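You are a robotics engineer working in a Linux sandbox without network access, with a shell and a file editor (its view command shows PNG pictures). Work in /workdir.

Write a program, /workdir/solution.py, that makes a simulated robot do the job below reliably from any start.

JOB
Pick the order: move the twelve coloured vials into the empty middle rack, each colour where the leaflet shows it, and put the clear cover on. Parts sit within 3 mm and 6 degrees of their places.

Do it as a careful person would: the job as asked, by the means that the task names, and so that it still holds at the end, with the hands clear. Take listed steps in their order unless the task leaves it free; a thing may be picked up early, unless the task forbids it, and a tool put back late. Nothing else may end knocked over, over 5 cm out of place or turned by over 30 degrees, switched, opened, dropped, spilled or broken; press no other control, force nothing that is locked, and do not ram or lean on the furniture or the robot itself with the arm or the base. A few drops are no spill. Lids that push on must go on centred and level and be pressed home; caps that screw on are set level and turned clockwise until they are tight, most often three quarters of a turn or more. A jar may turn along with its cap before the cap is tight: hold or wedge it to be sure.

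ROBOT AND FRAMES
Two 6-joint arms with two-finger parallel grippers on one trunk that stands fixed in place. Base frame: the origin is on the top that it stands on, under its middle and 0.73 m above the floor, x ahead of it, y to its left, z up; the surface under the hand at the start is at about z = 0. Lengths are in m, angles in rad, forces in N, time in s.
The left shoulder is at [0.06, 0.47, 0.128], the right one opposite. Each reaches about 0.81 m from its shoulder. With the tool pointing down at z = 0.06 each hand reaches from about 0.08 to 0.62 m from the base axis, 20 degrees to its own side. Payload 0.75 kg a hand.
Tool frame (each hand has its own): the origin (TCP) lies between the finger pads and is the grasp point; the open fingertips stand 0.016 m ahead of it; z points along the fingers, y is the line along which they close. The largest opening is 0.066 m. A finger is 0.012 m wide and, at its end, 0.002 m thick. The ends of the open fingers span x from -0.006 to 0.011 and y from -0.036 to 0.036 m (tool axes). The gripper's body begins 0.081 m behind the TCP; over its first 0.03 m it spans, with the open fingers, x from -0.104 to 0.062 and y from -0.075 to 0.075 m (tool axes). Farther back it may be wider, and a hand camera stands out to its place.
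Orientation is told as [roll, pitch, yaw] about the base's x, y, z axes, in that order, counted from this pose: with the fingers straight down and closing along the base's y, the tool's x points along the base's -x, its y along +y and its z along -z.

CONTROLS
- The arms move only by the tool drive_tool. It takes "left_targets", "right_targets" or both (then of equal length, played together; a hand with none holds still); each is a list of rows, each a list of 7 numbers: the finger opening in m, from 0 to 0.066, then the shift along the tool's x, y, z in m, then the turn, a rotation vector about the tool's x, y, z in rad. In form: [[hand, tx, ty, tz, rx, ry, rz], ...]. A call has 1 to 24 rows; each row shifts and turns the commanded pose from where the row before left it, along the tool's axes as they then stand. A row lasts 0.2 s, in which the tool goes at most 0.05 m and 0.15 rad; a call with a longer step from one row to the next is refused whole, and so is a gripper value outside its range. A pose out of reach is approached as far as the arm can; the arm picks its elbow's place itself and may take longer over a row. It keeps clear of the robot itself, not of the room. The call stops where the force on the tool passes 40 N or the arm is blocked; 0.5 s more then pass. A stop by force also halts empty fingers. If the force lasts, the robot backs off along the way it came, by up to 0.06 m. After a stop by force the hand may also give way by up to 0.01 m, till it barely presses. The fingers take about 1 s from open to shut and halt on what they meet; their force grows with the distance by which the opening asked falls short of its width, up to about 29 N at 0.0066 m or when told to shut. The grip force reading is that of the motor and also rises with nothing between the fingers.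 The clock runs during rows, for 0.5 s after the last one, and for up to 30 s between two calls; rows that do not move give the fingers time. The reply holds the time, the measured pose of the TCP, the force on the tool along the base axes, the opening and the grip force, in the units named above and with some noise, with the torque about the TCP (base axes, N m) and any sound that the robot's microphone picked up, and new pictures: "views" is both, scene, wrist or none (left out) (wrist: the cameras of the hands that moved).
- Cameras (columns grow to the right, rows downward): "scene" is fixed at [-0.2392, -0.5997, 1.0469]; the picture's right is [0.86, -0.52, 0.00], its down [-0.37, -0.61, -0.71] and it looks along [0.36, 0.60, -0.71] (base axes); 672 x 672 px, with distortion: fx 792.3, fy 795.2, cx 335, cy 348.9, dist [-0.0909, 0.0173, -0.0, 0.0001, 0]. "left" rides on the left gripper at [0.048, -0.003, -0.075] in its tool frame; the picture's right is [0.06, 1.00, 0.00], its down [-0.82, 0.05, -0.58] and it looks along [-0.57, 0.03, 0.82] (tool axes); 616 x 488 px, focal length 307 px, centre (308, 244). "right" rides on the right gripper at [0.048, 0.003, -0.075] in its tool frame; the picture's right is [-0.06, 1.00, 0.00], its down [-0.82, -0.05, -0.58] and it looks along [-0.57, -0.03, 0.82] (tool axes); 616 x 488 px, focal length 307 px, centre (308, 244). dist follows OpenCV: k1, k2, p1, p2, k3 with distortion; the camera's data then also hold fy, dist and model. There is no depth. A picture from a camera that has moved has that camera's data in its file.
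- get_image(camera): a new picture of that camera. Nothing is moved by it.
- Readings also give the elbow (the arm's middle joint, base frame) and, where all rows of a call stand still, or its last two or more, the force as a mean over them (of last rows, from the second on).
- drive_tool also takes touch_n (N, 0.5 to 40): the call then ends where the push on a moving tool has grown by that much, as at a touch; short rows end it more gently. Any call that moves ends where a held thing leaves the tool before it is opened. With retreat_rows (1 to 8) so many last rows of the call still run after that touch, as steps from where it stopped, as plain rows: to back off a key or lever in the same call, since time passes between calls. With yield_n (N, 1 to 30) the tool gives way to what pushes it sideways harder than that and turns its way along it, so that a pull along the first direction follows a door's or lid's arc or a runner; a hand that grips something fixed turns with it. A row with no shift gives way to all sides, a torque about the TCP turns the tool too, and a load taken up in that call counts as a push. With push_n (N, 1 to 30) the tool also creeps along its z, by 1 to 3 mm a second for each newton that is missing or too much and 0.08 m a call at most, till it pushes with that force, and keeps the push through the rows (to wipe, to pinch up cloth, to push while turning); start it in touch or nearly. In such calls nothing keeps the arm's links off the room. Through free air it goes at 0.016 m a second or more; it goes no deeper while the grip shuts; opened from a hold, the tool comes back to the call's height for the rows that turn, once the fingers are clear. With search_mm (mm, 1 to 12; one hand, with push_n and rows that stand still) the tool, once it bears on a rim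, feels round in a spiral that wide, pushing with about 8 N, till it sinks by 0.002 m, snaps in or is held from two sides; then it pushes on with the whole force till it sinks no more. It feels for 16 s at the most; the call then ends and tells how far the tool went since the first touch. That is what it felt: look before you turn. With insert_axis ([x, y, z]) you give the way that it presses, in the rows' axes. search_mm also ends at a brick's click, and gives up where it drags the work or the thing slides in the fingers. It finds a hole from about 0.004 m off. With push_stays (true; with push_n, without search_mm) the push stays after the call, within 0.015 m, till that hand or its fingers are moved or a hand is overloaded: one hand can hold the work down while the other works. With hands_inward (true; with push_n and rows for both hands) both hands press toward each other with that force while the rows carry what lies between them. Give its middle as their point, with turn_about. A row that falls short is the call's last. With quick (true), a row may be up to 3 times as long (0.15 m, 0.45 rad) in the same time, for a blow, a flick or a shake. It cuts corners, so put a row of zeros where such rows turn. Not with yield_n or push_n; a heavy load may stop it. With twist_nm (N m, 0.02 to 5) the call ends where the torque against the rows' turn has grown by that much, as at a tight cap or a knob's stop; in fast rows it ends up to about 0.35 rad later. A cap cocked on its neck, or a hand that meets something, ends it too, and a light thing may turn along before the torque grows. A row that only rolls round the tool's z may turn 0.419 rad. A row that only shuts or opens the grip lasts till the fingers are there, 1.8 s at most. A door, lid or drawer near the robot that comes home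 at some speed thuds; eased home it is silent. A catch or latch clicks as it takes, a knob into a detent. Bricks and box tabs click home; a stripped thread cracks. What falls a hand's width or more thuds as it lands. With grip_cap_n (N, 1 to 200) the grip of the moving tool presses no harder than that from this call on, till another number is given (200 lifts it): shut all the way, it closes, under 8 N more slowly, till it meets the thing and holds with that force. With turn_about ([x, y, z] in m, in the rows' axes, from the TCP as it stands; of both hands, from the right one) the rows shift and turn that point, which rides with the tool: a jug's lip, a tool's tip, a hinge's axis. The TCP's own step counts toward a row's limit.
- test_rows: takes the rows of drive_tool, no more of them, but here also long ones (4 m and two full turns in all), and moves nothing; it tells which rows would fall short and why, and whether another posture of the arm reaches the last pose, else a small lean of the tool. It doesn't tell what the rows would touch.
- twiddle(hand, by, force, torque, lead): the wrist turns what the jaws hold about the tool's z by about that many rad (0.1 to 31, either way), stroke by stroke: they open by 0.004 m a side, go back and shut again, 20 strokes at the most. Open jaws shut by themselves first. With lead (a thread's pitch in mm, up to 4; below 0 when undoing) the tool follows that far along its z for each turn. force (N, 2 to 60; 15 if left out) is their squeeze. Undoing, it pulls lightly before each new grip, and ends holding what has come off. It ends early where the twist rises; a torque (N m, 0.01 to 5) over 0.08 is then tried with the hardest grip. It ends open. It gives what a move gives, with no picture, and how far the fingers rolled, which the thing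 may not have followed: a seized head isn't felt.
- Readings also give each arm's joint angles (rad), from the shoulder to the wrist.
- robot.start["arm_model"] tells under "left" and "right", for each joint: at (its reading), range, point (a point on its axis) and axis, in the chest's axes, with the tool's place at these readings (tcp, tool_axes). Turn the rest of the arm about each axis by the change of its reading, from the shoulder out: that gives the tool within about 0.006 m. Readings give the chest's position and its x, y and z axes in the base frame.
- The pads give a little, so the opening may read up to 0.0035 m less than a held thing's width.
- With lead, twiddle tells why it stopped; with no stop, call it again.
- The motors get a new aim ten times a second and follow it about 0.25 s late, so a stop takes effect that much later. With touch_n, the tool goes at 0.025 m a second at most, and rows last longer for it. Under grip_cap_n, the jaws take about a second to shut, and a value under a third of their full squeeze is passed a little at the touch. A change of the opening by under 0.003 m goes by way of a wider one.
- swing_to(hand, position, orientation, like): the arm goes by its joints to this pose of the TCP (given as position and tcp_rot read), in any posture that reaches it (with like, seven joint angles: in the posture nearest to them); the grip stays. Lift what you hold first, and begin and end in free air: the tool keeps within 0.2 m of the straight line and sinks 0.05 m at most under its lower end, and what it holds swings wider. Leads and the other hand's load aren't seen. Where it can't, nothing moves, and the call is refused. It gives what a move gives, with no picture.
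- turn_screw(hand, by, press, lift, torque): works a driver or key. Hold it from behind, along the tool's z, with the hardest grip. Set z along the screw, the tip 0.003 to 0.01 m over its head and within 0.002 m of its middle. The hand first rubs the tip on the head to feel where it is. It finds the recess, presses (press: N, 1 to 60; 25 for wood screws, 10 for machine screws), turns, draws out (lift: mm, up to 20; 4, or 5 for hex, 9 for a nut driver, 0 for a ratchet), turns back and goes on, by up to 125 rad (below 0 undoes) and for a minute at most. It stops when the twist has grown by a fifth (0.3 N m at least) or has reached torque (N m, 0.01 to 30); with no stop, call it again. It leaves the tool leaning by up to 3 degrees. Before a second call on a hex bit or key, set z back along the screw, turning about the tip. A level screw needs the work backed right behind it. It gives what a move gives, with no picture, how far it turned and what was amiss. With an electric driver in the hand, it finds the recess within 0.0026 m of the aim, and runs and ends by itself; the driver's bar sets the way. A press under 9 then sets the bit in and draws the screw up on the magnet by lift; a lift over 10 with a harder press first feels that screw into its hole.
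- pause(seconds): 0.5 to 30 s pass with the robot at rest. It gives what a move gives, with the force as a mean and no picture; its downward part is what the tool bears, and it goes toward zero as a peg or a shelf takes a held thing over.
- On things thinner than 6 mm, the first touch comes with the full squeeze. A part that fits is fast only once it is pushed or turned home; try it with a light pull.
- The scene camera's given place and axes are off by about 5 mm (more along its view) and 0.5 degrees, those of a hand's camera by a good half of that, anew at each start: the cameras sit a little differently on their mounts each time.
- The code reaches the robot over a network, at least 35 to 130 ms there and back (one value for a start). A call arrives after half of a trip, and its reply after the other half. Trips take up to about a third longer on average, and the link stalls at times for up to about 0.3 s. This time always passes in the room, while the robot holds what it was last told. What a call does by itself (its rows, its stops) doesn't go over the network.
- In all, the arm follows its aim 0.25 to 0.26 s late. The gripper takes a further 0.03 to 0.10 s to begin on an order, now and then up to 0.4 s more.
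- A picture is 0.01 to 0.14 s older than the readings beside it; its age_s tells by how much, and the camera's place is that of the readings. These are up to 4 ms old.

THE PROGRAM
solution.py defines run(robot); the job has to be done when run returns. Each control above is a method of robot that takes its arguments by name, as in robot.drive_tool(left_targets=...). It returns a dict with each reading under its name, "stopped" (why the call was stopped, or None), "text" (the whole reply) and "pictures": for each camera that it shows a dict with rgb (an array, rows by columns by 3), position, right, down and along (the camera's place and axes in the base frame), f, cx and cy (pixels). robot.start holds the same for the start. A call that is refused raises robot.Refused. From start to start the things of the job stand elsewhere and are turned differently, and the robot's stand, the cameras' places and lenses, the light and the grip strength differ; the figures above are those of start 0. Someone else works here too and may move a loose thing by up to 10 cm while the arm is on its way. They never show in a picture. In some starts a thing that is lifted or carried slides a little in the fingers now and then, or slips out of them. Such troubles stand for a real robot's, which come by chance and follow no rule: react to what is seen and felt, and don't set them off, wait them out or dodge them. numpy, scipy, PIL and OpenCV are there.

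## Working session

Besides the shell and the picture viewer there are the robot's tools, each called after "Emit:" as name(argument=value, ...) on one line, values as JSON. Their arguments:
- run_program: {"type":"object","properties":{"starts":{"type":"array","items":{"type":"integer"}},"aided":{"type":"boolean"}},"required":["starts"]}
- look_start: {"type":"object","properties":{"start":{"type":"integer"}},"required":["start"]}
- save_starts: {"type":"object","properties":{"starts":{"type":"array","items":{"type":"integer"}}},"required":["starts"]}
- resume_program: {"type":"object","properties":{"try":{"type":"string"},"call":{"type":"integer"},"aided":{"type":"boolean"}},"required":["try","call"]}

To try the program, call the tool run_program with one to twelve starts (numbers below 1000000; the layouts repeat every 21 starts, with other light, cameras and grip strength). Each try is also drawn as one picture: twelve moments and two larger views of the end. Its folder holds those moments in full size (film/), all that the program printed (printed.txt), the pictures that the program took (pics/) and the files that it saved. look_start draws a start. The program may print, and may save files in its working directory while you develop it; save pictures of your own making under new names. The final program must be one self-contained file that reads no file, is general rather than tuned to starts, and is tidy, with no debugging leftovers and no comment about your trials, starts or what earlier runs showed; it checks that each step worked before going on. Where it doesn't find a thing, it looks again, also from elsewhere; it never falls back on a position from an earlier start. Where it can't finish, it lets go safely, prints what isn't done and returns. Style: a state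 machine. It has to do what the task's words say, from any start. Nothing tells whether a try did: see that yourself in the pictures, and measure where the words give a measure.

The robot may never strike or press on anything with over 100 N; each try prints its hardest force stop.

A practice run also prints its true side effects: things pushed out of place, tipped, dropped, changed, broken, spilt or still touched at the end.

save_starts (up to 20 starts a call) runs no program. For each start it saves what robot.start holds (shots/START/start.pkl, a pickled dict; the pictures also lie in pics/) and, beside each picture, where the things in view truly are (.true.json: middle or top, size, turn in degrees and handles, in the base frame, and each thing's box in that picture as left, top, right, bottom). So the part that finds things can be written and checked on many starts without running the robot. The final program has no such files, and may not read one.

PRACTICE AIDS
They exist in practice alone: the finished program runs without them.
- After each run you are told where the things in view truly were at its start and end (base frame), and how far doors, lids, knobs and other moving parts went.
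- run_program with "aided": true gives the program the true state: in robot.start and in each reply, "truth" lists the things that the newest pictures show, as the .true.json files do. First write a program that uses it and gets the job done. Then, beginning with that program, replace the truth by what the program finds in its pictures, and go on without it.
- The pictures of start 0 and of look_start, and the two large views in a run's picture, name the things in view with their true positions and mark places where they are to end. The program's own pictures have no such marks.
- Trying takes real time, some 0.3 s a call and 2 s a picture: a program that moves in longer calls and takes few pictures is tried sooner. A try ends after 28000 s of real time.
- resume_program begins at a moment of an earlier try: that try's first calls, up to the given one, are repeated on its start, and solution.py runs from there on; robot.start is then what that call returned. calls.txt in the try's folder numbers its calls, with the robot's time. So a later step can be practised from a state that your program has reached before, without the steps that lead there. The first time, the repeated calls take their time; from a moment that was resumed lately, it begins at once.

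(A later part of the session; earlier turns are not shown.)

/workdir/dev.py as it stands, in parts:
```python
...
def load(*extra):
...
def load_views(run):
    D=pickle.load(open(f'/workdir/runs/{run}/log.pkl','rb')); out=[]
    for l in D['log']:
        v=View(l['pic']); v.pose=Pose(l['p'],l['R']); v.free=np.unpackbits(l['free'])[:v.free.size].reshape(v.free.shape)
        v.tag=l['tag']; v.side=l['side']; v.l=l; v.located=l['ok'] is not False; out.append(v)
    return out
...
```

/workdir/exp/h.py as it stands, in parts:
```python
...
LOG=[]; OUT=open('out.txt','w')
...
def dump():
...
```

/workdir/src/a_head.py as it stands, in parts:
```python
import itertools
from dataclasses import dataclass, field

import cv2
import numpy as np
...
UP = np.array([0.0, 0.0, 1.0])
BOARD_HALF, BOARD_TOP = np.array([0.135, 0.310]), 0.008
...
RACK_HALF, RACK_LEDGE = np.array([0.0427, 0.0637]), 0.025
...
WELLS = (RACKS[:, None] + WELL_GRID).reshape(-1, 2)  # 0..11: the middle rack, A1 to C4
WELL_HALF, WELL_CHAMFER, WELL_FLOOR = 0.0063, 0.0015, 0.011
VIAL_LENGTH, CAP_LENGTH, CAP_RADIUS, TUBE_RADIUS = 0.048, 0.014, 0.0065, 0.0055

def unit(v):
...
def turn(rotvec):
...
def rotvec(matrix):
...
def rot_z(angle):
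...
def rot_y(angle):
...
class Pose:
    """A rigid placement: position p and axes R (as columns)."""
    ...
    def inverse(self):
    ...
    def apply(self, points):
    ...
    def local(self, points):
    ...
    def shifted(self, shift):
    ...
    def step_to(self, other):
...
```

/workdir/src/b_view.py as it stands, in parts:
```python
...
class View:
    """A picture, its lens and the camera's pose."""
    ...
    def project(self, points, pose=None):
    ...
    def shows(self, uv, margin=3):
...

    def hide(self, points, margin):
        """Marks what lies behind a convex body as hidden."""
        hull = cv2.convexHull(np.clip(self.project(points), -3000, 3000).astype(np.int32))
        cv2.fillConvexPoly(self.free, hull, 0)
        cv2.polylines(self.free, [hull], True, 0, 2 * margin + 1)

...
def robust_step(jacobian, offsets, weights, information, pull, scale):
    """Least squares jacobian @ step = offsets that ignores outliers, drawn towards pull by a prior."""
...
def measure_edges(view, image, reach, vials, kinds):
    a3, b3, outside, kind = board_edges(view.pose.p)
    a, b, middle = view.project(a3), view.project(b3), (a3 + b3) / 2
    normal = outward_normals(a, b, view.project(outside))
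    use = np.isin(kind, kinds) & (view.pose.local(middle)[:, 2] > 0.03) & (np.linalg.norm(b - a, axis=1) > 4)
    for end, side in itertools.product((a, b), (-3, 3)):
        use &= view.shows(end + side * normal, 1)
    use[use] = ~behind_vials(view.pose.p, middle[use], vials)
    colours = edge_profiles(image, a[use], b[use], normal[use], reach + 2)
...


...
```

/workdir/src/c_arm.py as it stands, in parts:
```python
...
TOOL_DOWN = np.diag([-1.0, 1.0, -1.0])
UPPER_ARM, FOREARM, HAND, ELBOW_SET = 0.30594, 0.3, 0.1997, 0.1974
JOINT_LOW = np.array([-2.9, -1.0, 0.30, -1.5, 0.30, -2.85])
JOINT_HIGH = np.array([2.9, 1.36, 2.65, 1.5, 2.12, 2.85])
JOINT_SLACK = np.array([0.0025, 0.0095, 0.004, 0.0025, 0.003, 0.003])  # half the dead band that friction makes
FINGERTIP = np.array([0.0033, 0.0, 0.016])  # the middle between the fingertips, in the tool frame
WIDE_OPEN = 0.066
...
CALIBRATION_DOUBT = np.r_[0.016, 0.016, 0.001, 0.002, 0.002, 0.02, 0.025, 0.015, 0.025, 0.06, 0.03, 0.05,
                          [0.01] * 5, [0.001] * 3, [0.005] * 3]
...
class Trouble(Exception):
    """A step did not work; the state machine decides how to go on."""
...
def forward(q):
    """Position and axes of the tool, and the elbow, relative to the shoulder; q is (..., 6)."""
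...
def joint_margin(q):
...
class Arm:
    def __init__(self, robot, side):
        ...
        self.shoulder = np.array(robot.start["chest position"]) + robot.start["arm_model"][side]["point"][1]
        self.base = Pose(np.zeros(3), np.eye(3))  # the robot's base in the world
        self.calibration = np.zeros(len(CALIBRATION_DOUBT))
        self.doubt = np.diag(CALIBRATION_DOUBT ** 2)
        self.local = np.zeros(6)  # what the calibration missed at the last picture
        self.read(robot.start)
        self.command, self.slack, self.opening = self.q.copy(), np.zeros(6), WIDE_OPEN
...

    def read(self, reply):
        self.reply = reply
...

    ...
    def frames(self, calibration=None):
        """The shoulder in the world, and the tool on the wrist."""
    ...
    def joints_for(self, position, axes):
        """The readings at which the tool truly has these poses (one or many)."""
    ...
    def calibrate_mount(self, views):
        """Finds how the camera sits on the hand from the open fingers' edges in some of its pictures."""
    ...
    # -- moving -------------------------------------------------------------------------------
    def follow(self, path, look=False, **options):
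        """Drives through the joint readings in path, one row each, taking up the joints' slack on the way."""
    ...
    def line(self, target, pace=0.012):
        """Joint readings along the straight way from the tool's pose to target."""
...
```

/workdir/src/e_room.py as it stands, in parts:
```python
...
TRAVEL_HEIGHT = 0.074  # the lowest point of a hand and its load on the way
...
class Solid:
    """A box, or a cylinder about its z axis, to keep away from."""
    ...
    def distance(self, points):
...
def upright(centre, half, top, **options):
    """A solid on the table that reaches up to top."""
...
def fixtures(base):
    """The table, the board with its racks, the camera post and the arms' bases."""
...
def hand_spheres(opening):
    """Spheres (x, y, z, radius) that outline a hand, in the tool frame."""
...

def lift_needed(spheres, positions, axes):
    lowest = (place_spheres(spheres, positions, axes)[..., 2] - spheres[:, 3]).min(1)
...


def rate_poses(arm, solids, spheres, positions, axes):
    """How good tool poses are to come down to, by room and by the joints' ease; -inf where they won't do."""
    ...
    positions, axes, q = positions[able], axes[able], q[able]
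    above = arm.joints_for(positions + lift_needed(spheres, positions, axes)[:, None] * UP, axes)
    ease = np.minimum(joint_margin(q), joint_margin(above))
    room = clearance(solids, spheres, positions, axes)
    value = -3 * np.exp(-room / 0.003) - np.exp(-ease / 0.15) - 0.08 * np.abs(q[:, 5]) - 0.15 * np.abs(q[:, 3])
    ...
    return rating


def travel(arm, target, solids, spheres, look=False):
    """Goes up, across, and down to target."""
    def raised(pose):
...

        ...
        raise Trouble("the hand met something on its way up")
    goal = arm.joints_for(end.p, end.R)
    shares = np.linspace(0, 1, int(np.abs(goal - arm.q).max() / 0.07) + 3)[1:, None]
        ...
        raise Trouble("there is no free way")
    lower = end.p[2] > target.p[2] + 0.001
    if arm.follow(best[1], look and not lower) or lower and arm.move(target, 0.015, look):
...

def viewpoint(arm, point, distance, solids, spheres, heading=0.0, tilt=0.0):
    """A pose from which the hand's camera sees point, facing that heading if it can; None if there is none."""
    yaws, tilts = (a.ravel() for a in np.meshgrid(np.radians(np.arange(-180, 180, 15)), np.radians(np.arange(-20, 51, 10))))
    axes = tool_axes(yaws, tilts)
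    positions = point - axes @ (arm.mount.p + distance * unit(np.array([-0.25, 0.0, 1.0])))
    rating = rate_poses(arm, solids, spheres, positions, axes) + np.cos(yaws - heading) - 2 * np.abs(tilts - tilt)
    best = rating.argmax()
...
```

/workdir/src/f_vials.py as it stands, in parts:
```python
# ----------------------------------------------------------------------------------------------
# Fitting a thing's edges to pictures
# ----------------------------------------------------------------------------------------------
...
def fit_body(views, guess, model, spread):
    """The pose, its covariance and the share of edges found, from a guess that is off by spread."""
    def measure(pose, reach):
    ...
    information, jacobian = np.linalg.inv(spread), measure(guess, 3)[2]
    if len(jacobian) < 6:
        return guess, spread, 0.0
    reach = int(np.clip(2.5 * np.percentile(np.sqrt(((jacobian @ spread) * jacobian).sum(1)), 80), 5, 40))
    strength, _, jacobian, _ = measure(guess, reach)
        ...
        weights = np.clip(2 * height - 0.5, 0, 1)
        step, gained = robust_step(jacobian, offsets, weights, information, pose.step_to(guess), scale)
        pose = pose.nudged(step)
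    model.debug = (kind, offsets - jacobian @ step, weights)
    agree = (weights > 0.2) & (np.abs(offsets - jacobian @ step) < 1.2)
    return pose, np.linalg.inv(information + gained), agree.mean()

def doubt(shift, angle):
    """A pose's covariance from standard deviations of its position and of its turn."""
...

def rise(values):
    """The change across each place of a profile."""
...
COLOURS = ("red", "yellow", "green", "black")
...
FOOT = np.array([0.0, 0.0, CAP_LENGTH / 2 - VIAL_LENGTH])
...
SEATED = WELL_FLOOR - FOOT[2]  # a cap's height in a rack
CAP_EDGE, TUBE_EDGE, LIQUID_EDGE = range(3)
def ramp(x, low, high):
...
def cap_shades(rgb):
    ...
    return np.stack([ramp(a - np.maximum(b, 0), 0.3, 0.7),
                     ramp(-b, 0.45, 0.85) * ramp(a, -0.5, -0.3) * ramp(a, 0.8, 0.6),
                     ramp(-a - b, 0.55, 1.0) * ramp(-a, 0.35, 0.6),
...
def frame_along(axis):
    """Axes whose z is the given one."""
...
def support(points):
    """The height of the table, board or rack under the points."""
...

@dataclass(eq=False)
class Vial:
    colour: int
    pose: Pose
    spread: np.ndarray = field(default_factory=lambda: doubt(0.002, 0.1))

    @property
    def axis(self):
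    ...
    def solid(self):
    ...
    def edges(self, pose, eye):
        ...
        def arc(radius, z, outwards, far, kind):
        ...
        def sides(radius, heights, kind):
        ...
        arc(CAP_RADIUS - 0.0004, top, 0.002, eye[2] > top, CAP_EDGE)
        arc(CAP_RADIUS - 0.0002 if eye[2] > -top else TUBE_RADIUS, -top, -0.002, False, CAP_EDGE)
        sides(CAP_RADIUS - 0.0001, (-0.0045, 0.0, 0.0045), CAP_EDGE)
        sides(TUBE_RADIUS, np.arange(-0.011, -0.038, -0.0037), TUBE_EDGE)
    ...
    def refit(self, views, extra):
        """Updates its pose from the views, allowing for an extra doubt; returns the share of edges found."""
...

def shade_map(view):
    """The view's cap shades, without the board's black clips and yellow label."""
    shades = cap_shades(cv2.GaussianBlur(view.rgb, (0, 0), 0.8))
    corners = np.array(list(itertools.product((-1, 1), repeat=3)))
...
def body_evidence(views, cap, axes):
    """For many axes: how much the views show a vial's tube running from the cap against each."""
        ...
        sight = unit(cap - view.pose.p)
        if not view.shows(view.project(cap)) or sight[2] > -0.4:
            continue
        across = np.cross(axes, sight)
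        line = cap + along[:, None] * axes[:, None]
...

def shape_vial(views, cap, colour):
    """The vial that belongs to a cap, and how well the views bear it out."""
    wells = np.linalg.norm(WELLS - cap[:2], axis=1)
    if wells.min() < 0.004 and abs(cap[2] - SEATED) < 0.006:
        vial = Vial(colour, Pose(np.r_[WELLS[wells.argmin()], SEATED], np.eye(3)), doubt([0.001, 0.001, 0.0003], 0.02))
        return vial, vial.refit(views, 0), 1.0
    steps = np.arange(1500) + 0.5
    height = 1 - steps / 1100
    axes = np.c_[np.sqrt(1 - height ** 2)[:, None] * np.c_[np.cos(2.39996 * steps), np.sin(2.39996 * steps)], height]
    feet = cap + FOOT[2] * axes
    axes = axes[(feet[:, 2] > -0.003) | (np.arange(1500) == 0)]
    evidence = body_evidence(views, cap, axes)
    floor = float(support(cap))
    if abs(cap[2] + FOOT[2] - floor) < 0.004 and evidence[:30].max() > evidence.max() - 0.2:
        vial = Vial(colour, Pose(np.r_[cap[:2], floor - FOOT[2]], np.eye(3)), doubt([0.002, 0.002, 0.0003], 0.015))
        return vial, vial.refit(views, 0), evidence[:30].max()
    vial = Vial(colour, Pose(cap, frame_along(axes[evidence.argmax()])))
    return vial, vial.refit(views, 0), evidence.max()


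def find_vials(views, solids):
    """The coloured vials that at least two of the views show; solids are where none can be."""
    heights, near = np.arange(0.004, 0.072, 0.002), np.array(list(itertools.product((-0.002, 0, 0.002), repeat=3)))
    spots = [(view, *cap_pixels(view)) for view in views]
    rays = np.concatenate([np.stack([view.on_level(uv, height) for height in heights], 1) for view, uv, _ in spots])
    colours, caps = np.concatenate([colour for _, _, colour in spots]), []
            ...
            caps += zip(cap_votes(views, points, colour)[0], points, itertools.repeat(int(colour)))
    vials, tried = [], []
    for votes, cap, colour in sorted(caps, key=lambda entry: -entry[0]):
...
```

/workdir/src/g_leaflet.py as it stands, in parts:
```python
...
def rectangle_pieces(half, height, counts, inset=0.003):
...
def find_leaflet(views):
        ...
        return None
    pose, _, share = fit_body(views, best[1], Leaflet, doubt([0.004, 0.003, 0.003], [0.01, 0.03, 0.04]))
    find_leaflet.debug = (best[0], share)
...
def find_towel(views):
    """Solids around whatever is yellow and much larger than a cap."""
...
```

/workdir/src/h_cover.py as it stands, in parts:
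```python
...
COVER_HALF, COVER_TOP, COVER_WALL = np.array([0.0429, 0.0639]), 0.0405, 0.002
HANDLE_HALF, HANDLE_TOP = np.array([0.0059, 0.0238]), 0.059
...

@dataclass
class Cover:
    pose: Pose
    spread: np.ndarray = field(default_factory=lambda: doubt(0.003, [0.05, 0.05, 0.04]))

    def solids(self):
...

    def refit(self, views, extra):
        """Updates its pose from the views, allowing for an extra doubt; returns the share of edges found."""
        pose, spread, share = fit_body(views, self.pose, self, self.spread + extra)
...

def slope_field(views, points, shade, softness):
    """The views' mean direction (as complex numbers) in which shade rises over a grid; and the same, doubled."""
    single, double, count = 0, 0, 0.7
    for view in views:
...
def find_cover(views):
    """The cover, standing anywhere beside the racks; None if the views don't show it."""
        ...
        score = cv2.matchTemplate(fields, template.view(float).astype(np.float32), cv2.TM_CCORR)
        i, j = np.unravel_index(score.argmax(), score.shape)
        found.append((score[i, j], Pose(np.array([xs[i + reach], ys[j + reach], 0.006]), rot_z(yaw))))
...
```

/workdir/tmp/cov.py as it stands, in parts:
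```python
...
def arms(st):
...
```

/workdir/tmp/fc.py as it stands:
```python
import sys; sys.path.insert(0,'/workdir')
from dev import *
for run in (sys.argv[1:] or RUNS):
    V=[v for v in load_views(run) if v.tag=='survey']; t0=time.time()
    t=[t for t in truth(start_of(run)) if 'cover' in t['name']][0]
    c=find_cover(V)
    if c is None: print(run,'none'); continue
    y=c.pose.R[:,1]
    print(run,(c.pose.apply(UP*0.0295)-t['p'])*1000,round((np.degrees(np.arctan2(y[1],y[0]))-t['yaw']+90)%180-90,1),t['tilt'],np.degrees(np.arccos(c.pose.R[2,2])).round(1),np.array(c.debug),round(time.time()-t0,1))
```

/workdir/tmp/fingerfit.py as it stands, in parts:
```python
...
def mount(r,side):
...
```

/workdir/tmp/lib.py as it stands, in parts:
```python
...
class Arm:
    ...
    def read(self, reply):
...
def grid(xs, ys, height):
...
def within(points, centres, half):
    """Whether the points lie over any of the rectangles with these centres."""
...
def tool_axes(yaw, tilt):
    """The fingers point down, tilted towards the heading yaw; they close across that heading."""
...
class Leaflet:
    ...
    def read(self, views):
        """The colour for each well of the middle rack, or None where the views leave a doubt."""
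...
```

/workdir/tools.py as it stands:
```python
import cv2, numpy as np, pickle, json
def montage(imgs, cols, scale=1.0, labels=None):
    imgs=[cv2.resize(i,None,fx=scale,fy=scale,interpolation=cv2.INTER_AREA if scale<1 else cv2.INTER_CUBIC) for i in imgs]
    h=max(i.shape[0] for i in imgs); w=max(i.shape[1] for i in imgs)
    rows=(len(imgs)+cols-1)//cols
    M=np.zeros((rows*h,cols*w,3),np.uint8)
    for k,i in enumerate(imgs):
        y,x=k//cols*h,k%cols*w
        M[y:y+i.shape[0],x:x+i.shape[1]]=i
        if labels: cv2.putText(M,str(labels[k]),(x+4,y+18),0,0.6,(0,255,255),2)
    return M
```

```bash
cd /workdir && sed -i 's/0.048, 0.014, 0.0065, 0.0055/0.048, 0.014, 0.0065, 0.006/' src/a_head.py && python3 tmp/vd.py && python3 - <<'E'
from dev import *
V=[v for v in load_views('007_start0') if v.tag in('lift','low')]
ims=[cv2.resize(v.rgb[y:y+130,265:355,::-1],None,fx=5,fy=5,interpolation=cv2.INTER_CUBIC) for v,y in ((V[0],125),(V[3],135),(V[4],105))]
cv2.imwrite('tmp/a.png',montage(ims,3,1))
E
```

```text
(0, 'arc', -7, np.False_) {'close': (267, [-0.13, -0.07], 0.2), 'hand': (109, [-0.92, -0.29], 0.97)}
(0, 'arc', -7, np.True_) {'close': (442, [-0.25, -0.13], 0.78), 'hand': (89, [-0.53, -0.17], 0.81)}
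(0, 'arc', 7, np.False_) {'close': (368, [0.1, 0.05], 0.18), 'hand': (117, [-0.04, -0.01], 0.26)}
(0, 'arc', 7, np.True_) {'close': (493, [0.2, 0.1], 0.23), 'hand': (111, [-0.06, -0.02], 0.22)}
(0, 'side', -4, 0) {'close': (247, [-0.04, -0.02], 0.93), 'hand': (22, [0.83, 0.3], 0.22)}
(0, 'side', 0, 0) {'close': (245, [0.07, 0.03], 0.43), 'hand': (22, [0.86, 0.31], 0.2)}
(0, 'side', 4, 0) {'close': (245, [0.13, 0.06], 0.34), 'hand': (22, [0.62, 0.23], 0.52)}
(1, 'side', -37, 0) {'close': (128, [0.02, 0.01], 0.25), 'hand': (68, [0.17, 0.07], 0.21)}
(1, 'side', -33, 0) {'close': (128, [0.17, 0.1], 0.23), 'hand': (68, [0.1, 0.04], 0.3)}
(1, 'side', -30, 0) {'close': (128, [0.21, 0.12], 0.28), 'hand': (64, [0.01, 0.01], 0.22)}
(1, 'side', -26, 0) {'close': (112, [0.19, 0.11], 0.24), 'hand': (60, [0.15, 0.05], 0.29)}
(1, 'side', -22, 0) {'close': (6, [0.05, 0.03], 0.11), 'hand': (46, [0.24, 0.09], 0.51)}
(1, 'side', -18, 0) {'close': (6, [0.12, 0.06], 0.1), 'hand': (31, [0.37, 0.14], 0.5)}
(1, 'side', -15, 0) {'close': (4, [0.06, 0.03], 0.02), 'hand': (16, [0.13, 0.05], 0.94)}
(1, 'side', -11, 0) {'hand': (2, [1.44, 0.48], 1.33)}
(2, 'arc', -38, np.False_) {'close': (151, [-0.16, -0.09], 0.24), 'hand': (102, [0.03, 0.01], 0.32)}
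(2, 'arc', -38, np.True_) {'close': (186, [0.35, 0.21], 0.43), 'hand': (136, [0.11, 0.05], 0.4)}
(2, 'arc', -27, np.False_) {'close': (186, [-0.35, -0.19], 0.27), 'hand': (102, [0.26, 0.1], 0.46)}
(2, 'arc', -27, np.True_) {'close': (185, [0.1, 0.06], 0.29), 'hand': (92, [0.16, 0.06], 0.33)}
```

View /workdir/tmp/a.png

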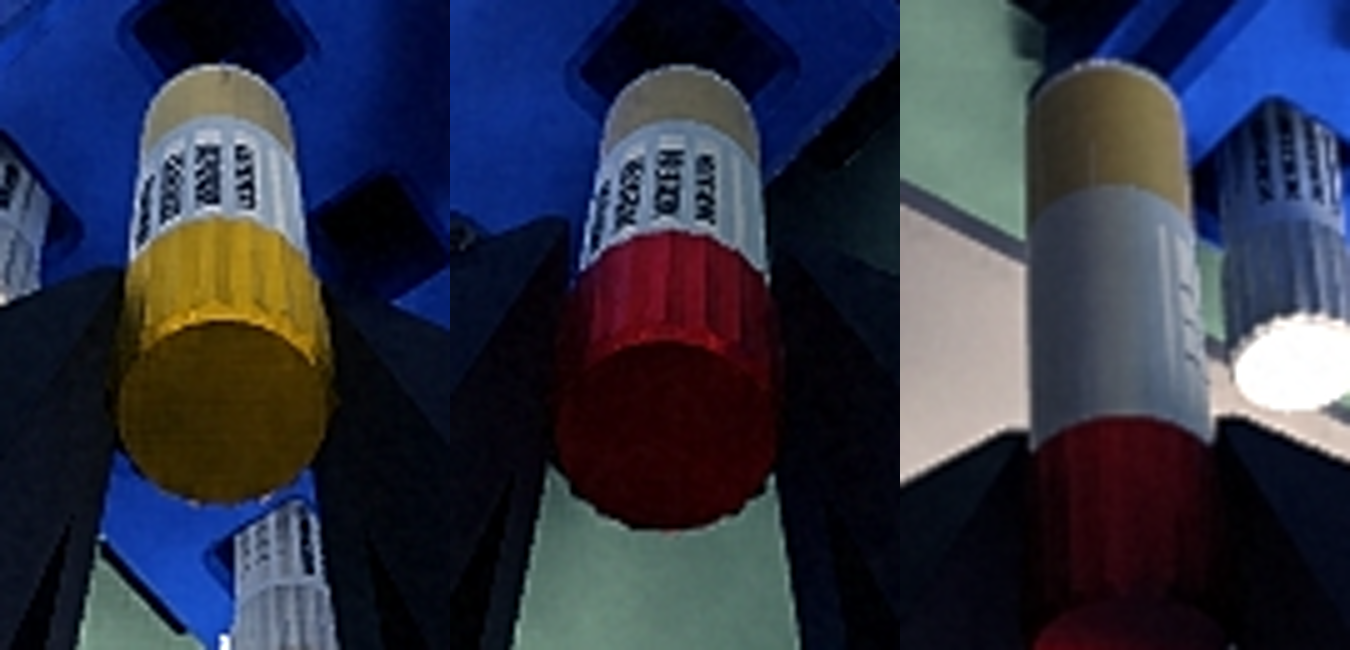

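```bash
cd /workdir && python3 - <<'E'
s=open('src/f_vials.py').read()
s=s.replace("arc(CAP_RADIUS - 0.0002 if eye[2] > -top else TUBE_RADIUS, -top, -0.002, False, CAP_EDGE)","arc(TUBE_RADIUS, -top, -0.002, False, CAP_EDGE)").replace("sides(CAP_RADIUS - 0.0001,","sides(CAP_RADIUS,")
open('src/f_vials.py','w').write(s)
E
sed -i 's/0.048, 0.014, 0.0065, 0.006/0.048, 0.014, 0.0065, 0.0061/' src/a_head.py
cat > tmp/ih.py <<'E'
import sys; sys.path.insert(0,'/workdir')
from dev import *
for run in ('007_start0','008_start21','008_start42'):
    D=pickle.load(open(f'runs/{run}/log.pkl','rb')); B=D['board']; out=[]
    for v in load_views(run):
        if v.tag not in ('lift','above','low','aligned') or not v.located: continue
        tool=Pose(*v.l['tool']); c=[t for t in v.l['truth'] if 'vial' in t['name']]
        if not c: continue
        t=min(c,key=lambda t:np.linalg.norm(np.array(t['centre'])-B-tool.p))
        if np.linalg.norm(np.array(t['centre'])-B-tool.p)>0.05: continue
        col=[k for k in range(4) if COLOURS[k] in t['name']][0]
        tilt=np.arccos(-tool.R[2,2]) if tool.R[2,2]>-0.95 else 0
        R=tool_axes(0,tilt).T; hold=Pose(np.array([0.0033,0,0.012 if run!='008_start42' else 0.003]),R)
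        A=np.kron(np.eye(2),tool.R)
        vial=Vial(col,tool@hold,A@doubt([.002,.0007,.004],[.02,.15,.02])@A.T)
        sh=vial.refit([v],0); sh=vial.refit([v],A@doubt([.001,.0003,.001],[.01,.05,.01])@A.T)
        out.append([sh,*(tool.R.T@(vial.solid().pose.p-(np.array(t['centre'])-B))*1000),t['tilt'],np.degrees(np.arccos(vial.axis[2]))])
    print(run);print(np.array(out).T.round(1))
E
python3 tmp/ih.py
```

```text
007_start0
[[ 0.9  1.   0.9  0.9  1.   1.   0.9  0.9  0.9  1.   1.   1. ]
 [-0.1 -0.2 -0.1 -0.5 -1.1  0.1 -0.4  0.2 -0.8 -2.  -1.1 -1.6]
 [-0.3  0.5  0.4 -0.2 -0.7  0.  -0.2 -0.2  0.3 -0.1  0.2 -0.1]
 [ 0.6 -0.1  0.3  0.4 -0.3  0.3  1.2  0.3  1.2  2.3  2.8  2.6]
 [ 0.   0.   0.   0.   2.   2.   2.   2.   1.   1.   0.   1. ]
 [ 0.7  0.4  0.3  0.3  2.2  2.   1.7  1.6  2.9  1.6  3.5  4. ]]
008_start21
[[ 0.9  0.9  0.9  0.9  0.9  0.9  0.9  0.9  0.9  0.9  0.9  0.9  0.9  0.9  0.9]
 [-0.5 -0.2 -0.8 -1.  -1.5 -0.7 -1.8 -1.8 -1.5 -1.9 -1.9 -2.  -1.7 -2.1 -1.5]
 [ 0.6 -0.   0.1 -0.6 -0.1 -0.3 -0.   0.4  0.5  0.   0.1 -0.3 -0.5 -0.2  0.3]
 [ 2.3  1.5  0.8  1.4  1.2  1.1  1.1  1.4  1.2  2.1  1.6  1.7  1.8  1.   1.9]
 [ 1.   3.   2.   1.   6.   0.   2.   2.   1.   5.   3.   2.   2.   2.   3. ]
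 [ 0.7  2.   1.8  1.1  5.4  1.   2.4  1.1  2.8  3.9  2.   3.4  0.9  3.4  2. ]]
008_start42
[[ 0.6  0.7  0.6  0.7  0.7  0.7  0.8  0.8  0.8  0.7  0.8  0.5]
 [-0.7 -0.7 -1.6  0.  -0.4 -1.1 -2.  -1.4 -0.4 -2.2 -2.6 -0.8]
 [-0.2 -0.2 -0.5 -1.  -1.6 -0.4 -0.1 -0.3 -0.5 -0.7 -0.3 -1.3]
 [ 0.4  1.3  0.9  0.8  0.5  1.1  1.7  1.6  1.8  2.   1.4 -2.4]
 [ 3.   3.   2.   3.   6.   6.   4.   1.   1.   0.   5.  25. ]
 [ 1.4  2.6  1.   2.2  5.6  5.3  4.7  1.8  2.1  1.4  6.1 21.6]]
```

```bash
cd /workdir && cp -r src tmp/src_v1 && python3 - <<'E'
def sub(path,*pairs):
    s=open(path).read()
    for a,b in pairs:
        assert s.count(a)==1,(path,a,s.count(a))
        s=s.replace(a,b)
    open(path,'w').write(s)
def between(path,a,b):
    s=open(path).read(); i=s.index(a); return s[i:s.index(b,i)] if b else s[i:]
sub('src/a_head.py',("import itertools\nfrom dataclasses import dataclass, field\n","import itertools\nfrom dataclasses import dataclass\nfrom enum import Enum, auto\n"))
sub('src/b_view.py',("(view.pose.local(middle)[:, 2] > 0.03) & (np.linalg.norm(b - a, axis=1) > 4)\n",
"(view.pose.local(middle)[:, 2] > 0.03) & (np.linalg.norm(b - a, axis=1) > 4)\n    use &= unit(view.pose.p - middle)[:, 2] > 0.35\n"))
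p='src/c_arm.py'
sub(p,("[-2.9, -1.0, 0.30, -1.5, 0.30, -2.85]","[-2.9, -1.0, 0.30, -2.2, 0.30, -2.85]"),("[2.9, 1.36, 2.65, 1.5, 2.12, 2.85]","[2.9, 1.36, 2.65, 2.2, 2.12, 2.85]"),
(between(p,"    def follow(",None),'''    def follow(self, path, look=False, take_up=True):
        """Drives through the joint readings in path, taking up the joints' slack on the way."""
        rows, start, at, slack = [], self.q, self.q, self.slack
        before = first = self.command
        pose = Pose(*forward(before)[:2])
        for k, q in enumerate(path):
            ahead = path[min(k + 2, len(path) - 1)] - at
            share = take_up * np.clip(np.abs(ahead) / (0.5 * JOINT_SLACK), 0, 1) ** 2
            slack, at = slack + share * (np.sign(ahead) * JOINT_SLACK - slack), q
            aim = first + q - start + slack - self.slack
            whole = pose.step_to(Pose(*forward(aim)[:2]))
            parts = int(max(np.linalg.norm(whole[:3]) / 0.045, np.linalg.norm(whole[3:]) / 0.14)) + 1
            for part in range(1, parts + 1):
                after = Pose(*forward(before + (aim - before) * part / parts)[:2])
                step, pose = pose.inverse() @ after, after
                rows.append([float(v) for v in (self.opening, *step.p, *rotvec(step.R))])
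            before = aim
        rows += [[float(self.opening)] + [0.0] * 6] * look
        for k in range(0, len(rows), 24):
            views = "wrist" if look and k + 24 >= len(rows) else "none"
            reply = self.robot.drive_tool(**{f"{self.side}_targets": rows[k:k + 24]}, views=views)
            self.read(reply)
            if reply["stopped"] or "out of reach" in reply["text"]:
                self.command, self.slack = self.q.copy(), np.zeros(6)
                raise Trouble(f"the {self.side} arm stopped: {reply['stopped'] or 'out of reach'}")
        short = np.abs(self.q - start).max() < 0.1
        self.command = before
        self.slack = np.clip(slack + short * (path[-1] - self.q), -JOINT_SLACK, JOINT_SLACK)

    def move(self, target, pace=0.012, look=False, take_up=True):
        """Goes to target in a straight line."""
        start = self.tool
        step = start.step_to(target)
        count = int(max(np.linalg.norm(step[:3]) / pace, np.linalg.norm(step[3:]) / 0.08)) + 1
        shares = np.arange(1, count + 1)[:, None] / count
        path = self.joints_for(start.p + shares * step[:3], turn(shares * step[3:]) @ start.R)
        if joint_margin(path).min() < min(-0.07, joint_margin(self.q)):
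            raise Trouble("the arm cannot reach along that line")
        self.follow(path, look, take_up)

    def creep(self, target, point=FINGERTIP, stride=0.003, give=0.004):
        """Goes down or up to target in short steps that each steer a point of the tool back onto its line.
        If the tool falls behind by give, it eases off and stops. Returns how far it stayed short."""
        def rest():
            return target.apply(point)[2] - self.tool.apply(point)[2]

        way, behind = np.sign(rest()), 0.0
        for count in range(60):
            before = rest()
            if way * before < 0.0007:
                return 0.0
            step = way * min(abs(before), stride)
            self.move(target.shifted((step - before) * UP), take_up=count == 0 and way > 0)
            behind = max(0.0, behind + way * (step - before + rest()))
            if behind > give:
                break
        self.move(self.tool.shifted(-way * behind * UP), take_up=False)
        return abs(rest())

    def grip(self, opening, look=False):
        self.opening = opening
        self.follow(self.q[None], look)
'''))
p='src/e_room.py'
sub(p,("def rate_poses(arm, solids, spheres, positions, axes):","def rate_poses(arm, solids, spheres, positions, axes, lift=TRAVEL_HEIGHT):"),
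("    above = arm.joints_for(positions + lift_needed(spheres, positions, axes)[:, None] * UP, axes)\n    ease = np.minimum(joint_margin(q), joint_margin(above))\n",
 "    ease = np.minimum(joint_margin(q), joint_margin(arm.joints_for(positions + lift * UP, axes)))\n"),
(between(p,"def lift_needed","def rate_poses"),'''def raised(pose, spheres):
    """The pose, lifted if need be until the spheres are at travel height."""
    return pose.shifted(max(TRAVEL_HEIGHT - (pose.apply(spheres[:, :3])[:, 2] - spheres[:, 3]).min(), 0) * UP)


'''),
(between(p,"def travel(","    goal = arm"),'''def rise_clear(arm, spheres, look=False):
    above = raised(arm.tool, spheres)
    if above.p[2] > arm.tool.p[2] + 0.003:
        arm.move(above, 0.012, look)


def travel(arm, target, solids, spheres, look=False):
    """Goes up to travel height and across, to target or to a pose above it."""
    rise_clear(arm, spheres)
    end = raised(target, spheres)
'''),
(between(p,"    lower = end.p[2]","\n\ndef viewpoint"),"    arm.follow(best[1], look)\n"),
("rating = rate_poses(arm, solids, spheres, positions, axes) + np.cos","rating = rate_poses(arm, solids, spheres, positions, axes, 0.0) + np.cos"),
("heading=0.0, tilt=0.0):","heading=0.0):"),("2 * np.abs(tilts - tilt)","2 * np.abs(tilts + 0.1)"))
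p='src/f_vials.py'
sub(p,("def rise(values):",'''def turned(spread, axes):
    """A pose's covariance, given in these axes, in the outer ones."""
    both = np.kron(np.eye(2), axes)
    return both @ spread @ both.T


class Thing:
    """Something that is moved. Its kind tells its edges, their strengths, its solids and its spheres."""
    pose: Pose

    def refit(self, views, spread):
        """Corrects its pose, which is off by spread, from the views; returns the share of its edges found."""
        self.pose, share = fit_body(views, self.pose, self, spread)
        return share


def rise(values):'''),
('"""The pose, its covariance and the share of edges found','"""The pose and the share of edges found'),
("    if len(jacobian) < 6:\n        return guess, spread, 0.0\n    reach","    if len(jacobian) < 6:\n        return guess, 0.0\n    reach"),
("            return guess, spread, 0.0\n","            return guess, 0.0\n"),
("step, gained = robust_step(jacobian, offsets, weights, information, pose.step_to(guess), scale)","step, _ = robust_step(jacobian, offsets, weights, information, pose.step_to(guess), scale)"),
("    model.debug = (kind, offsets - jacobian @ step, weights)\n",""),
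("return pose, np.linalg.inv(information + gained), agree.mean()","return pose, agree.sum() / (len(agree) + 2)"),
("ramp(-b, 0.45, 0.85)","ramp(-b, 0.3, 0.7)"),
("class Vial:\n    colour: int\n    pose: Pose\n    spread: np.ndarray = field(default_factory=lambda: doubt(0.002, 0.1))\n",
 "class Vial(Thing):\n    colour: int\n    pose: Pose\n    score: float = 0.0  # how well the pictures bear it out\n    spheres = np.array([[0, 0, z, CAP_RADIUS] for z in np.linspace(FOOT[2] + CAP_RADIUS, 0, 5)])\n"),
(between(p,"    def refit(self, views, extra):","\n\ndef shade_map"),""),
(between(p,"def shape_vial(","def find_vials"),'''def shape_vial(views, cap, colour):
    """The vial that best fits a cap: in a well, standing, or with its foot resting somewhere."""
    steps = np.arange(2500) + 0.5
    height = 1 - steps / 1800
    axes = np.c_[np.sqrt(1 - height ** 2)[:, None] * np.c_[np.cos(2.39996 * steps), np.sin(2.39996 * steps)], height]
    feet = cap + FOOT[2] * axes
    gaps = feet[:, 2] - TUBE_RADIUS * np.hypot(*axes[:, :2].T)
    axes = axes[(gaps > -0.005) & (gaps < support(feet) + 0.01) | (steps < 1)]
    body = body_evidence(views, cap, axes)
    best, floor, apart = body.argmax(), float(support(cap)), np.linalg.norm(WELLS - cap[:2], axis=1)
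    guesses = [(Pose(cap, frame_along(axes[best])), doubt(0.002, 0.08), body[best])]
    if apart.min() < 0.005 and abs(cap[2] - SEATED) < 0.007:
        guesses.append((Pose(np.r_[WELLS[apart.argmin()], SEATED], np.eye(3)), doubt([0.001, 0.001, 0.0003], 0.01), 0.8))
    elif abs(cap[2] + FOOT[2] - floor) < 0.007:
        guesses.append((Pose(np.r_[cap[:2], floor - FOOT[2]], np.eye(3)), doubt([0.002, 0.002, 0.0003], 0.01), body[0] + 0.2))
    vials = []
    for pose, spread, likely in guesses:
        vials.append(Vial(colour, pose))
        share = vials[-1].refit(views, spread)
        vials[-1].score = share + 0.5 * likely
        vials[-1].scores = [share, likely]
    return max(vials, key=lambda vial: vial.score)


'''),
(between(p,"    vials, tried = [], []",None),'''    found, tried = [], []
    for votes, cap, colour in sorted(caps, key=lambda entry: -entry[0]):
        if (votes < 0.2 or any(kind == colour and np.linalg.norm(cap - other) < 0.009 for kind, other in tried)
                or any(vial.score > 1.6 and vial.solid().distance(cap) < 0.002 for vial in found)
                or min(solid.distance(cap) for solid in solids) < 0.003):
            continue
        tried.append((colour, cap))
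        found.append(shape_vial([view for view in views if view.faces(cap)], cap, colour))
        found[-1].score += 0.7 * votes
        found[-1].scores = np.array([votes] + found[-1].scores + [found[-1].score])
    vials = []
    for vial in sorted(found, key=lambda vial: -vial.score):
        middle = vial.pose.apply(vial.spheres[:, :3])
        if vial.score > 1.0 and all(other.solid().distance(middle).min() > 0.002 for other in vials):
            vials.append(vial)
    return vials
'''),
("        if not view.shows(view.project(cap)) or sight[2] > -0.4:\n            continue\n",""))
sub('src/b_view.py',("    def hide(self",'''    def faces(self, point):
        """Whether it shows the point from near by and from above."""
        sight = point - self.pose.p
        return self.shows(self.project(point)) and np.linalg.norm(sight) < 0.4 and unit(sight)[2] < -0.5

    def hide(self'''))
sub('src/g_leaflet.py',("pose, _, share = fit_body","pose, share = fit_body"))
p='src/h_cover.py'
sub(p,("@dataclass\nclass Cover:\n    pose: Pose\n    spread: np.ndarray = field(default_factory=lambda: doubt(0.003, [0.05, 0.05, 0.04]))\n",
"@dataclass(eq=False)\nclass Cover(Thing):\n    pose: Pose\n    spheres = np.c_[rectangle_pieces(COVER_HALF, 0.0, (7, 5), 0.0)[:, :2].reshape(-1, 3), np.zeros(48)]\n"),
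(between(p,"\n    def refit(self","\n\ndef slope_field"),""),
(between(p,"        i, j = np.unravel_index(score.argmax()",None),'''        for i, j in np.argwhere((score == cv2.dilate(score, np.ones((15, 15)))) & (score > 0.25)):
            found.append((score[i, j], Pose(np.array([xs[i + reach], ys[j + reach], 0.006]), rot_z(yaw))))
    best, tried = (0.45, None), []
    for _, pose in sorted(found, key=lambda entry: -entry[0]):
        if len(tried) < 8 and all(np.linalg.norm(other.step_to(pose) * [1, 1, 1, 0, 0, 0.1]) > 0.015 for other in tried):
            tried.append(pose)
            cover, near = Cover(pose), [view for view in views if np.linalg.norm(view.pose.p - pose.p) < 0.37]
            if near and cover.refit(near, doubt(0.003, [0.05, 0.05, 0.04])) > 0.25:
                share = cover.refit(near, doubt(0.001, 0.02))
                cover.debug = (_, share, len(tried))
                best = max(best, (share, cover), key=lambda entry: entry[0])
    return best[1]
'''))
E
cat > src/i_plan.py <<'E'


# ----------------------------------------------------------------------------------------------
# Planning. A hold is the pose of a thing in the tool frame. A vial goes into its well in a hold
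# that is nearly in line with the fingers. If it can't be taken so, it is first stood up on a free
# spot, and before that, if need be, laid down with a heading that lets it be stood up.
# ----------------------------------------------------------------------------------------------
PINCH = np.array([0.0033, 0.0, 0.012])  # where the fingers meet a thing, in the tool frame
VIAL_GAP, RELEASE_GAP, HANDLE_GAP = 0.026, 0.022, 0.036  # openings of the fingers
SPINS = rot_z(np.radians(np.arange(0, 360, 15)))
RELEASE_HEIGHT = SEATED + 0.004  # of a cap, as its vial is let go in a well
HANDLE_GRIP = np.array([0.0, 0.0, HANDLE_TOP - 0.008])


def hold_at(point, tilt, pinch=PINCH):
    """The hold in which a point of a thing lies at the pinch, with the fingers tilted against its z."""
    axes = tool_axes(0.0, np.radians(tilt)).T
    return Pose(pinch - axes @ point, axes)


SHALLOW = PINCH + 0.0015 * UP  # keeps the fingertips off what a vial lies on
IN_LINE = [hold_at(np.zeros(3), tilt) for tilt in (0, 10, 20, 30)]
SLANTED = [hold_at(np.zeros(3), tilt, SHALLOW) for tilt in (42, 52, 60, -45, -52)]
ACROSS = [hold_at(-along * UP, sign * tilt, SHALLOW) for along in (0.0, 0.012, 0.022)
          for sign in (1, -1) for tilt in (60, 75, 90, 105, 120)]


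@dataclass
class Move:
    """An arm's pose for taking or leaving a thing in a hold, and how good that is."""
    value: float
    arm: Arm = None
    tool: Pose = None
    hold: Pose = None
    well: int = None


NO_MOVE = Move(-np.inf)


def best_of(moves):
    return max(moves, key=lambda move: move.value, default=NO_MOVE)


def rate_hold(arm, hold, positions, axes, solids, opening):
    """Ratings and tool poses for a thing at many poses in one hold."""
    axes = axes @ hold.R.T
    positions = positions - axes @ hold.p
    return rate_poses(arm, solids, hand_spheres(opening), positions, axes), positions, axes


def best_move(arm, hold, positions, axes, solids, opening, bonus=0.0):
    rating, positions, axes = rate_hold(arm, hold, positions, axes, solids, opening)
    best = (rating + bonus).argmax()
    return Move((rating + bonus)[best], arm, Pose(positions[best], axes[best]), hold)


def pick_move(arm, hold, vial, solids):
    axes = frame_along(vial.axis) @ SPINS
    slope = np.abs(axes[:, 2, 1])
    return best_move(arm, hold, vial.pose.p, axes, solids, VIAL_GAP, np.where(slope < 0.3, -3 * slope, -np.inf))


def insert_move(arm, hold, well, solids):
    tilt = np.arctan2(-hold.R[0, 2], -hold.R[2, 2])
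    if not -0.2 < tilt < 0.66 or hold.local(PINCH)[2] < -0.012:
        return NO_MOVE
    move = best_move(arm, hold, np.r_[WELLS[well], RELEASE_HEIGHT], SPINS, solids, RELEASE_GAP, -abs(tilt))
    move.well = well
    return move


def free_spots(solids, count=36):
    """Well-spread places on the board, or on the table beside it, with the most room around them."""
    spots = grid(np.arange(-0.24, 0.13, 0.01), np.arange(-0.34, 0.345, 0.01), 0.0).reshape(-1, 3)
    on_board = within(spots, (0, 0), BOARD_HALF - 0.03)
    spots = (spots + BOARD_TOP * on_board[:, None] * UP)[on_board | ~within(spots, (0, 0), BOARD_HALF + 0.035)]
    room = np.min([solid.distance(spots + 0.02 * UP) for solid in solids if solid.top > BOARD_TOP + 0.001], axis=0)
    value, chosen = np.minimum(room, 0.05) + spots[:, 2] - 0.01 * np.hypot(*spots[:, :2].T), []
    for k in np.argsort(-value):
        if room[k] > 0.03 and len(chosen) < count and all(np.linalg.norm(spots[k] - other) > 0.035 for other in chosen):
            chosen.append(spots[k])
    return np.array(chosen).reshape(-1, 3)


class Planner:
    """Plans a vial's way into a well, among solids that don't include it."""

    def __init__(self, arms, well, solids):
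        self.arms, self.well, self.solids = arms, well, solids
        self.spots = free_spots(solids)
        self.where, self.turns = np.repeat(self.spots, len(SPINS), axis=0), np.tile(SPINS, (len(self.spots), 1, 1))
        self.onward = {}  # the value of going on from each resting pose

    def stand_move(self, arm, hold):
        caps = self.where - FOOT
        if "standing" not in self.onward:
            ways = [insert_move(other, way, self.well, self.solids) for other in self.arms for way in IN_LINE]
            values = [way.value + rate_hold(way.arm, way.hold, caps, self.turns, self.solids, VIAL_GAP)[0]
                      for way in sorted(ways, key=lambda way: -way.value)[:2] if np.isfinite(way.value)]
            best = np.max(values + [np.full(len(caps), -np.inf)], axis=0).reshape(-1, len(SPINS)).max(1)
            self.onward["standing"] = np.repeat(best, len(SPINS))
        return best_move(arm, hold, caps, self.turns, self.solids, VIAL_GAP, self.onward["standing"] - 2.5)

    def lay_move(self, arm, hold):
        level = self.turns @ frame_along([1.0, 0.0, 0.0])
        caps = self.where + CAP_RADIUS * UP + 0.017 * level[:, :, 2]
        if arm not in self.onward:
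            self.onward[arm] = np.max([rate_hold(arm, way, caps, level @ rot_z(spin), self.solids, VIAL_GAP)[0] + value
                                       for way in SLANTED[1::3] for value in [self.stand_move(arm, way).value]
                                       for spin in (0.0, np.pi)], axis=0)
        return best_of(best_move(arm, hold, caps, level @ rot_z(spin), self.solids, VIAL_GAP, self.onward[arm] - 1.5)
                       for spin in (0.0, np.pi))

    def leave_move(self, arm, hold, insert=True):
        """Where a vial in this hold should go."""
        move = insert_move(arm, hold, self.well, self.solids) if insert else NO_MOVE
        if move.value < -3.0 and len(self.spots):
            move = best_of([move, self.stand_move(arm, hold)])
        if move.value < -7.0 and len(self.spots):
            move = best_of([move, self.lay_move(arm, hold)])
        return move

    def take_move(self, vial):
        """The best way to take the vial, with the value of what follows added."""
        best = NO_MOVE
        stages = [(IN_LINE, lambda arm, hold: insert_move(arm, hold, self.well, self.solids), -4.5),
                  (IN_LINE + SLANTED, self.stand_move, -8.5), (ACROSS, self.lay_move, -np.inf)]
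        for holds, leave, enough in stages[:3 if len(self.spots) else 1]:
            picks = [pick_move(arm, hold, vial, self.solids) for arm in self.arms for hold in holds]
            for pick in sorted(picks, key=lambda pick: -pick.value)[:8]:
                if pick.value > best.value:
                    pick.value += leave(pick.arm, pick.hold).value
                    best = best_of([best, pick])
            if best.value > enough:
                break
        return best


def cover_move(arms, cover, solids):
    """The best way to take the cover by its handle so that it can be put on the rack."""
    along_handle, moves = rot_z(np.array([0.5, -0.5]) * np.pi), []
    for arm, tilt in itertools.product(arms, (0, 10, 20, 30, 40, -10, -20, -30)):
        hold = hold_at(HANDLE_GRIP, tilt)
        pick = best_move(arm, hold, cover.pose.p, cover.pose.R @ along_handle, solids, HANDLE_GAP, -abs(tilt) / 60)
        pick.value += best_move(arm, hold, RACK_LEDGE * UP, along_handle, solids, HANDLE_GAP).value
        moves.append(pick)
    return best_of(moves)
E
cat > src/j_job.py <<'E'


# ----------------------------------------------------------------------------------------------
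# The job, as a state machine
# ----------------------------------------------------------------------------------------------
STATIONS = ((-0.03, 0.08), (-0.11, 0.14), (-0.2, 0.07), (-0.2, 0.22), (-0.17, 0.35), (-0.11, 0.27),
            (-0.03, 0.33), (0.03, 0.2), (0.11, 0.33), (0.13, 0.2), (0.09, 0.07))  # x and |y| of what is looked at
FAR_STATIONS = ((-0.28, 0.15), (-0.1, 0.48), (0.05, 0.48), (0.2, 0.45), (0.22, 0.3))
# Kept clear of until the first survey has shown what is there: the leaflet's side, and all that lies about.
UNSEEN = [Solid(Pose(np.array([0.273, 0.0, 0.105]), rot_y(np.radians(30))), (0.05, 0.4, 0.15)),
          upright((0, 0), (0.25, 0.65), 0.068)]
MOST_TROUBLES, MOST_PICKS = 14, 50


class State(Enum):
    FIND_BOARD = auto()
    SURVEY = auto()
    CHOOSE = auto()
    TAKE = auto()
    CARRY = auto()
    INSERT = auto()
    SET_DOWN = auto()
    CHECK_RACK = auto()
    CHOOSE_COVER = auto()
    PUT_COVER = auto()
    CHECK_COVER = auto()
    RECOVER = auto()
    FINISH = auto()
    DONE = auto()


class Job:
    def __init__(self, robot):
        self.robot, self.random = robot, np.random.default_rng(0)
        self.arms = [Arm(robot, "right"), Arm(robot, "left")]
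        self.arm = self.arms[1]  # the arm at work; the other one is parked
        self.leaflet = self.order = self.cover = None
        self.vials, self.towel, self.stocked = [], [], set(range(12, len(WELLS)))
        self.thing = self.move = self.hold = self.planner = None  # what is being moved, and how
        self.surveys = self.troubles = self.picks = self.misses = 0
        self.covered = False

    def run(self):
        state = State.FIND_BOARD
        while state is not State.DONE:
            try:
                state = getattr(self, state.name.lower())()
            except (Trouble, self.robot.Refused) as trouble:
                print(f"{state.name}: {trouble}")
                self.troubles += 1
                state = State.RECOVER if self.troubles < MOST_TROUBLES else State.FINISH

    # -- what is known ------------------------------------------------------------------------
    def solids(self):
        """All that a hand has to keep away from, but for the thing that it is after."""
        solids = fixtures(self.arm.base) + self.towel + ([self.leaflet.solid()] if self.leaflet else UNSEEN)
        solids += [upright(WELLS[well], (CAP_RADIUS,) * 2, SEATED + CAP_LENGTH / 2, is_round=True) for well in self.stocked]
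        solids += [vial.solid() for vial in self.vials if vial is not self.thing]
        return solids + (self.cover.solids() if self.cover and self.cover is not self.thing else [])

    def spheres(self):
        hand = hand_spheres(max(self.arm.opening, self.arm.width))
        if self.hold is None:
            return hand
        return np.concatenate([hand, np.c_[self.hold.apply(self.thing.spheres[:, :3]), self.thing.spheres[:, 3]]])

    def placed(self, vial):
        return vial.well is not None and vial.well < 12 and self.order[vial.well] == vial.colour

    def open_wells(self):
        filled = {vial.well for vial in self.vials if self.placed(vial)}
        return [well for well in range(12) if well not in filled]

    def locate(self, view):
        standing = [vial.pose.apply(UP * CAP_LENGTH / 2) for vial in self.vials if vial.axis[2] > 0.9]
        return self.arm.locate(view, standing)

    def look(self):
        view = self.arm.picture()
        self.locate(view)
        return view

    # -- moves that several states share ------------------------------------------------------
    def go(self, target, look=False):
        travel(self.arm, target, self.solids(), self.spheres(), look)

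    def park(self):
        base = self.arm.base
        self.go(Pose(base.apply([0.25, self.arm.shoulder[1], 0.22]), base.R @ TOOL_DOWN))

    def use(self, arm):
        if arm is not self.arm:
            self.park()
            self.arm = arm

    def views_of(self, points, distance, heading=0.0):
        """Pictures of the points, not yet located, with the fingers wide open."""
        views = []
        rise_clear(self.arm, self.spheres())
        self.arm.opening = WIDE_OPEN
        for point in points:
            pose = viewpoint(self.arm, point, distance, self.solids(), self.spheres(), heading)
            if pose is not None:
                self.go(pose, look=True)
                views.append(self.arm.picture())
        return views

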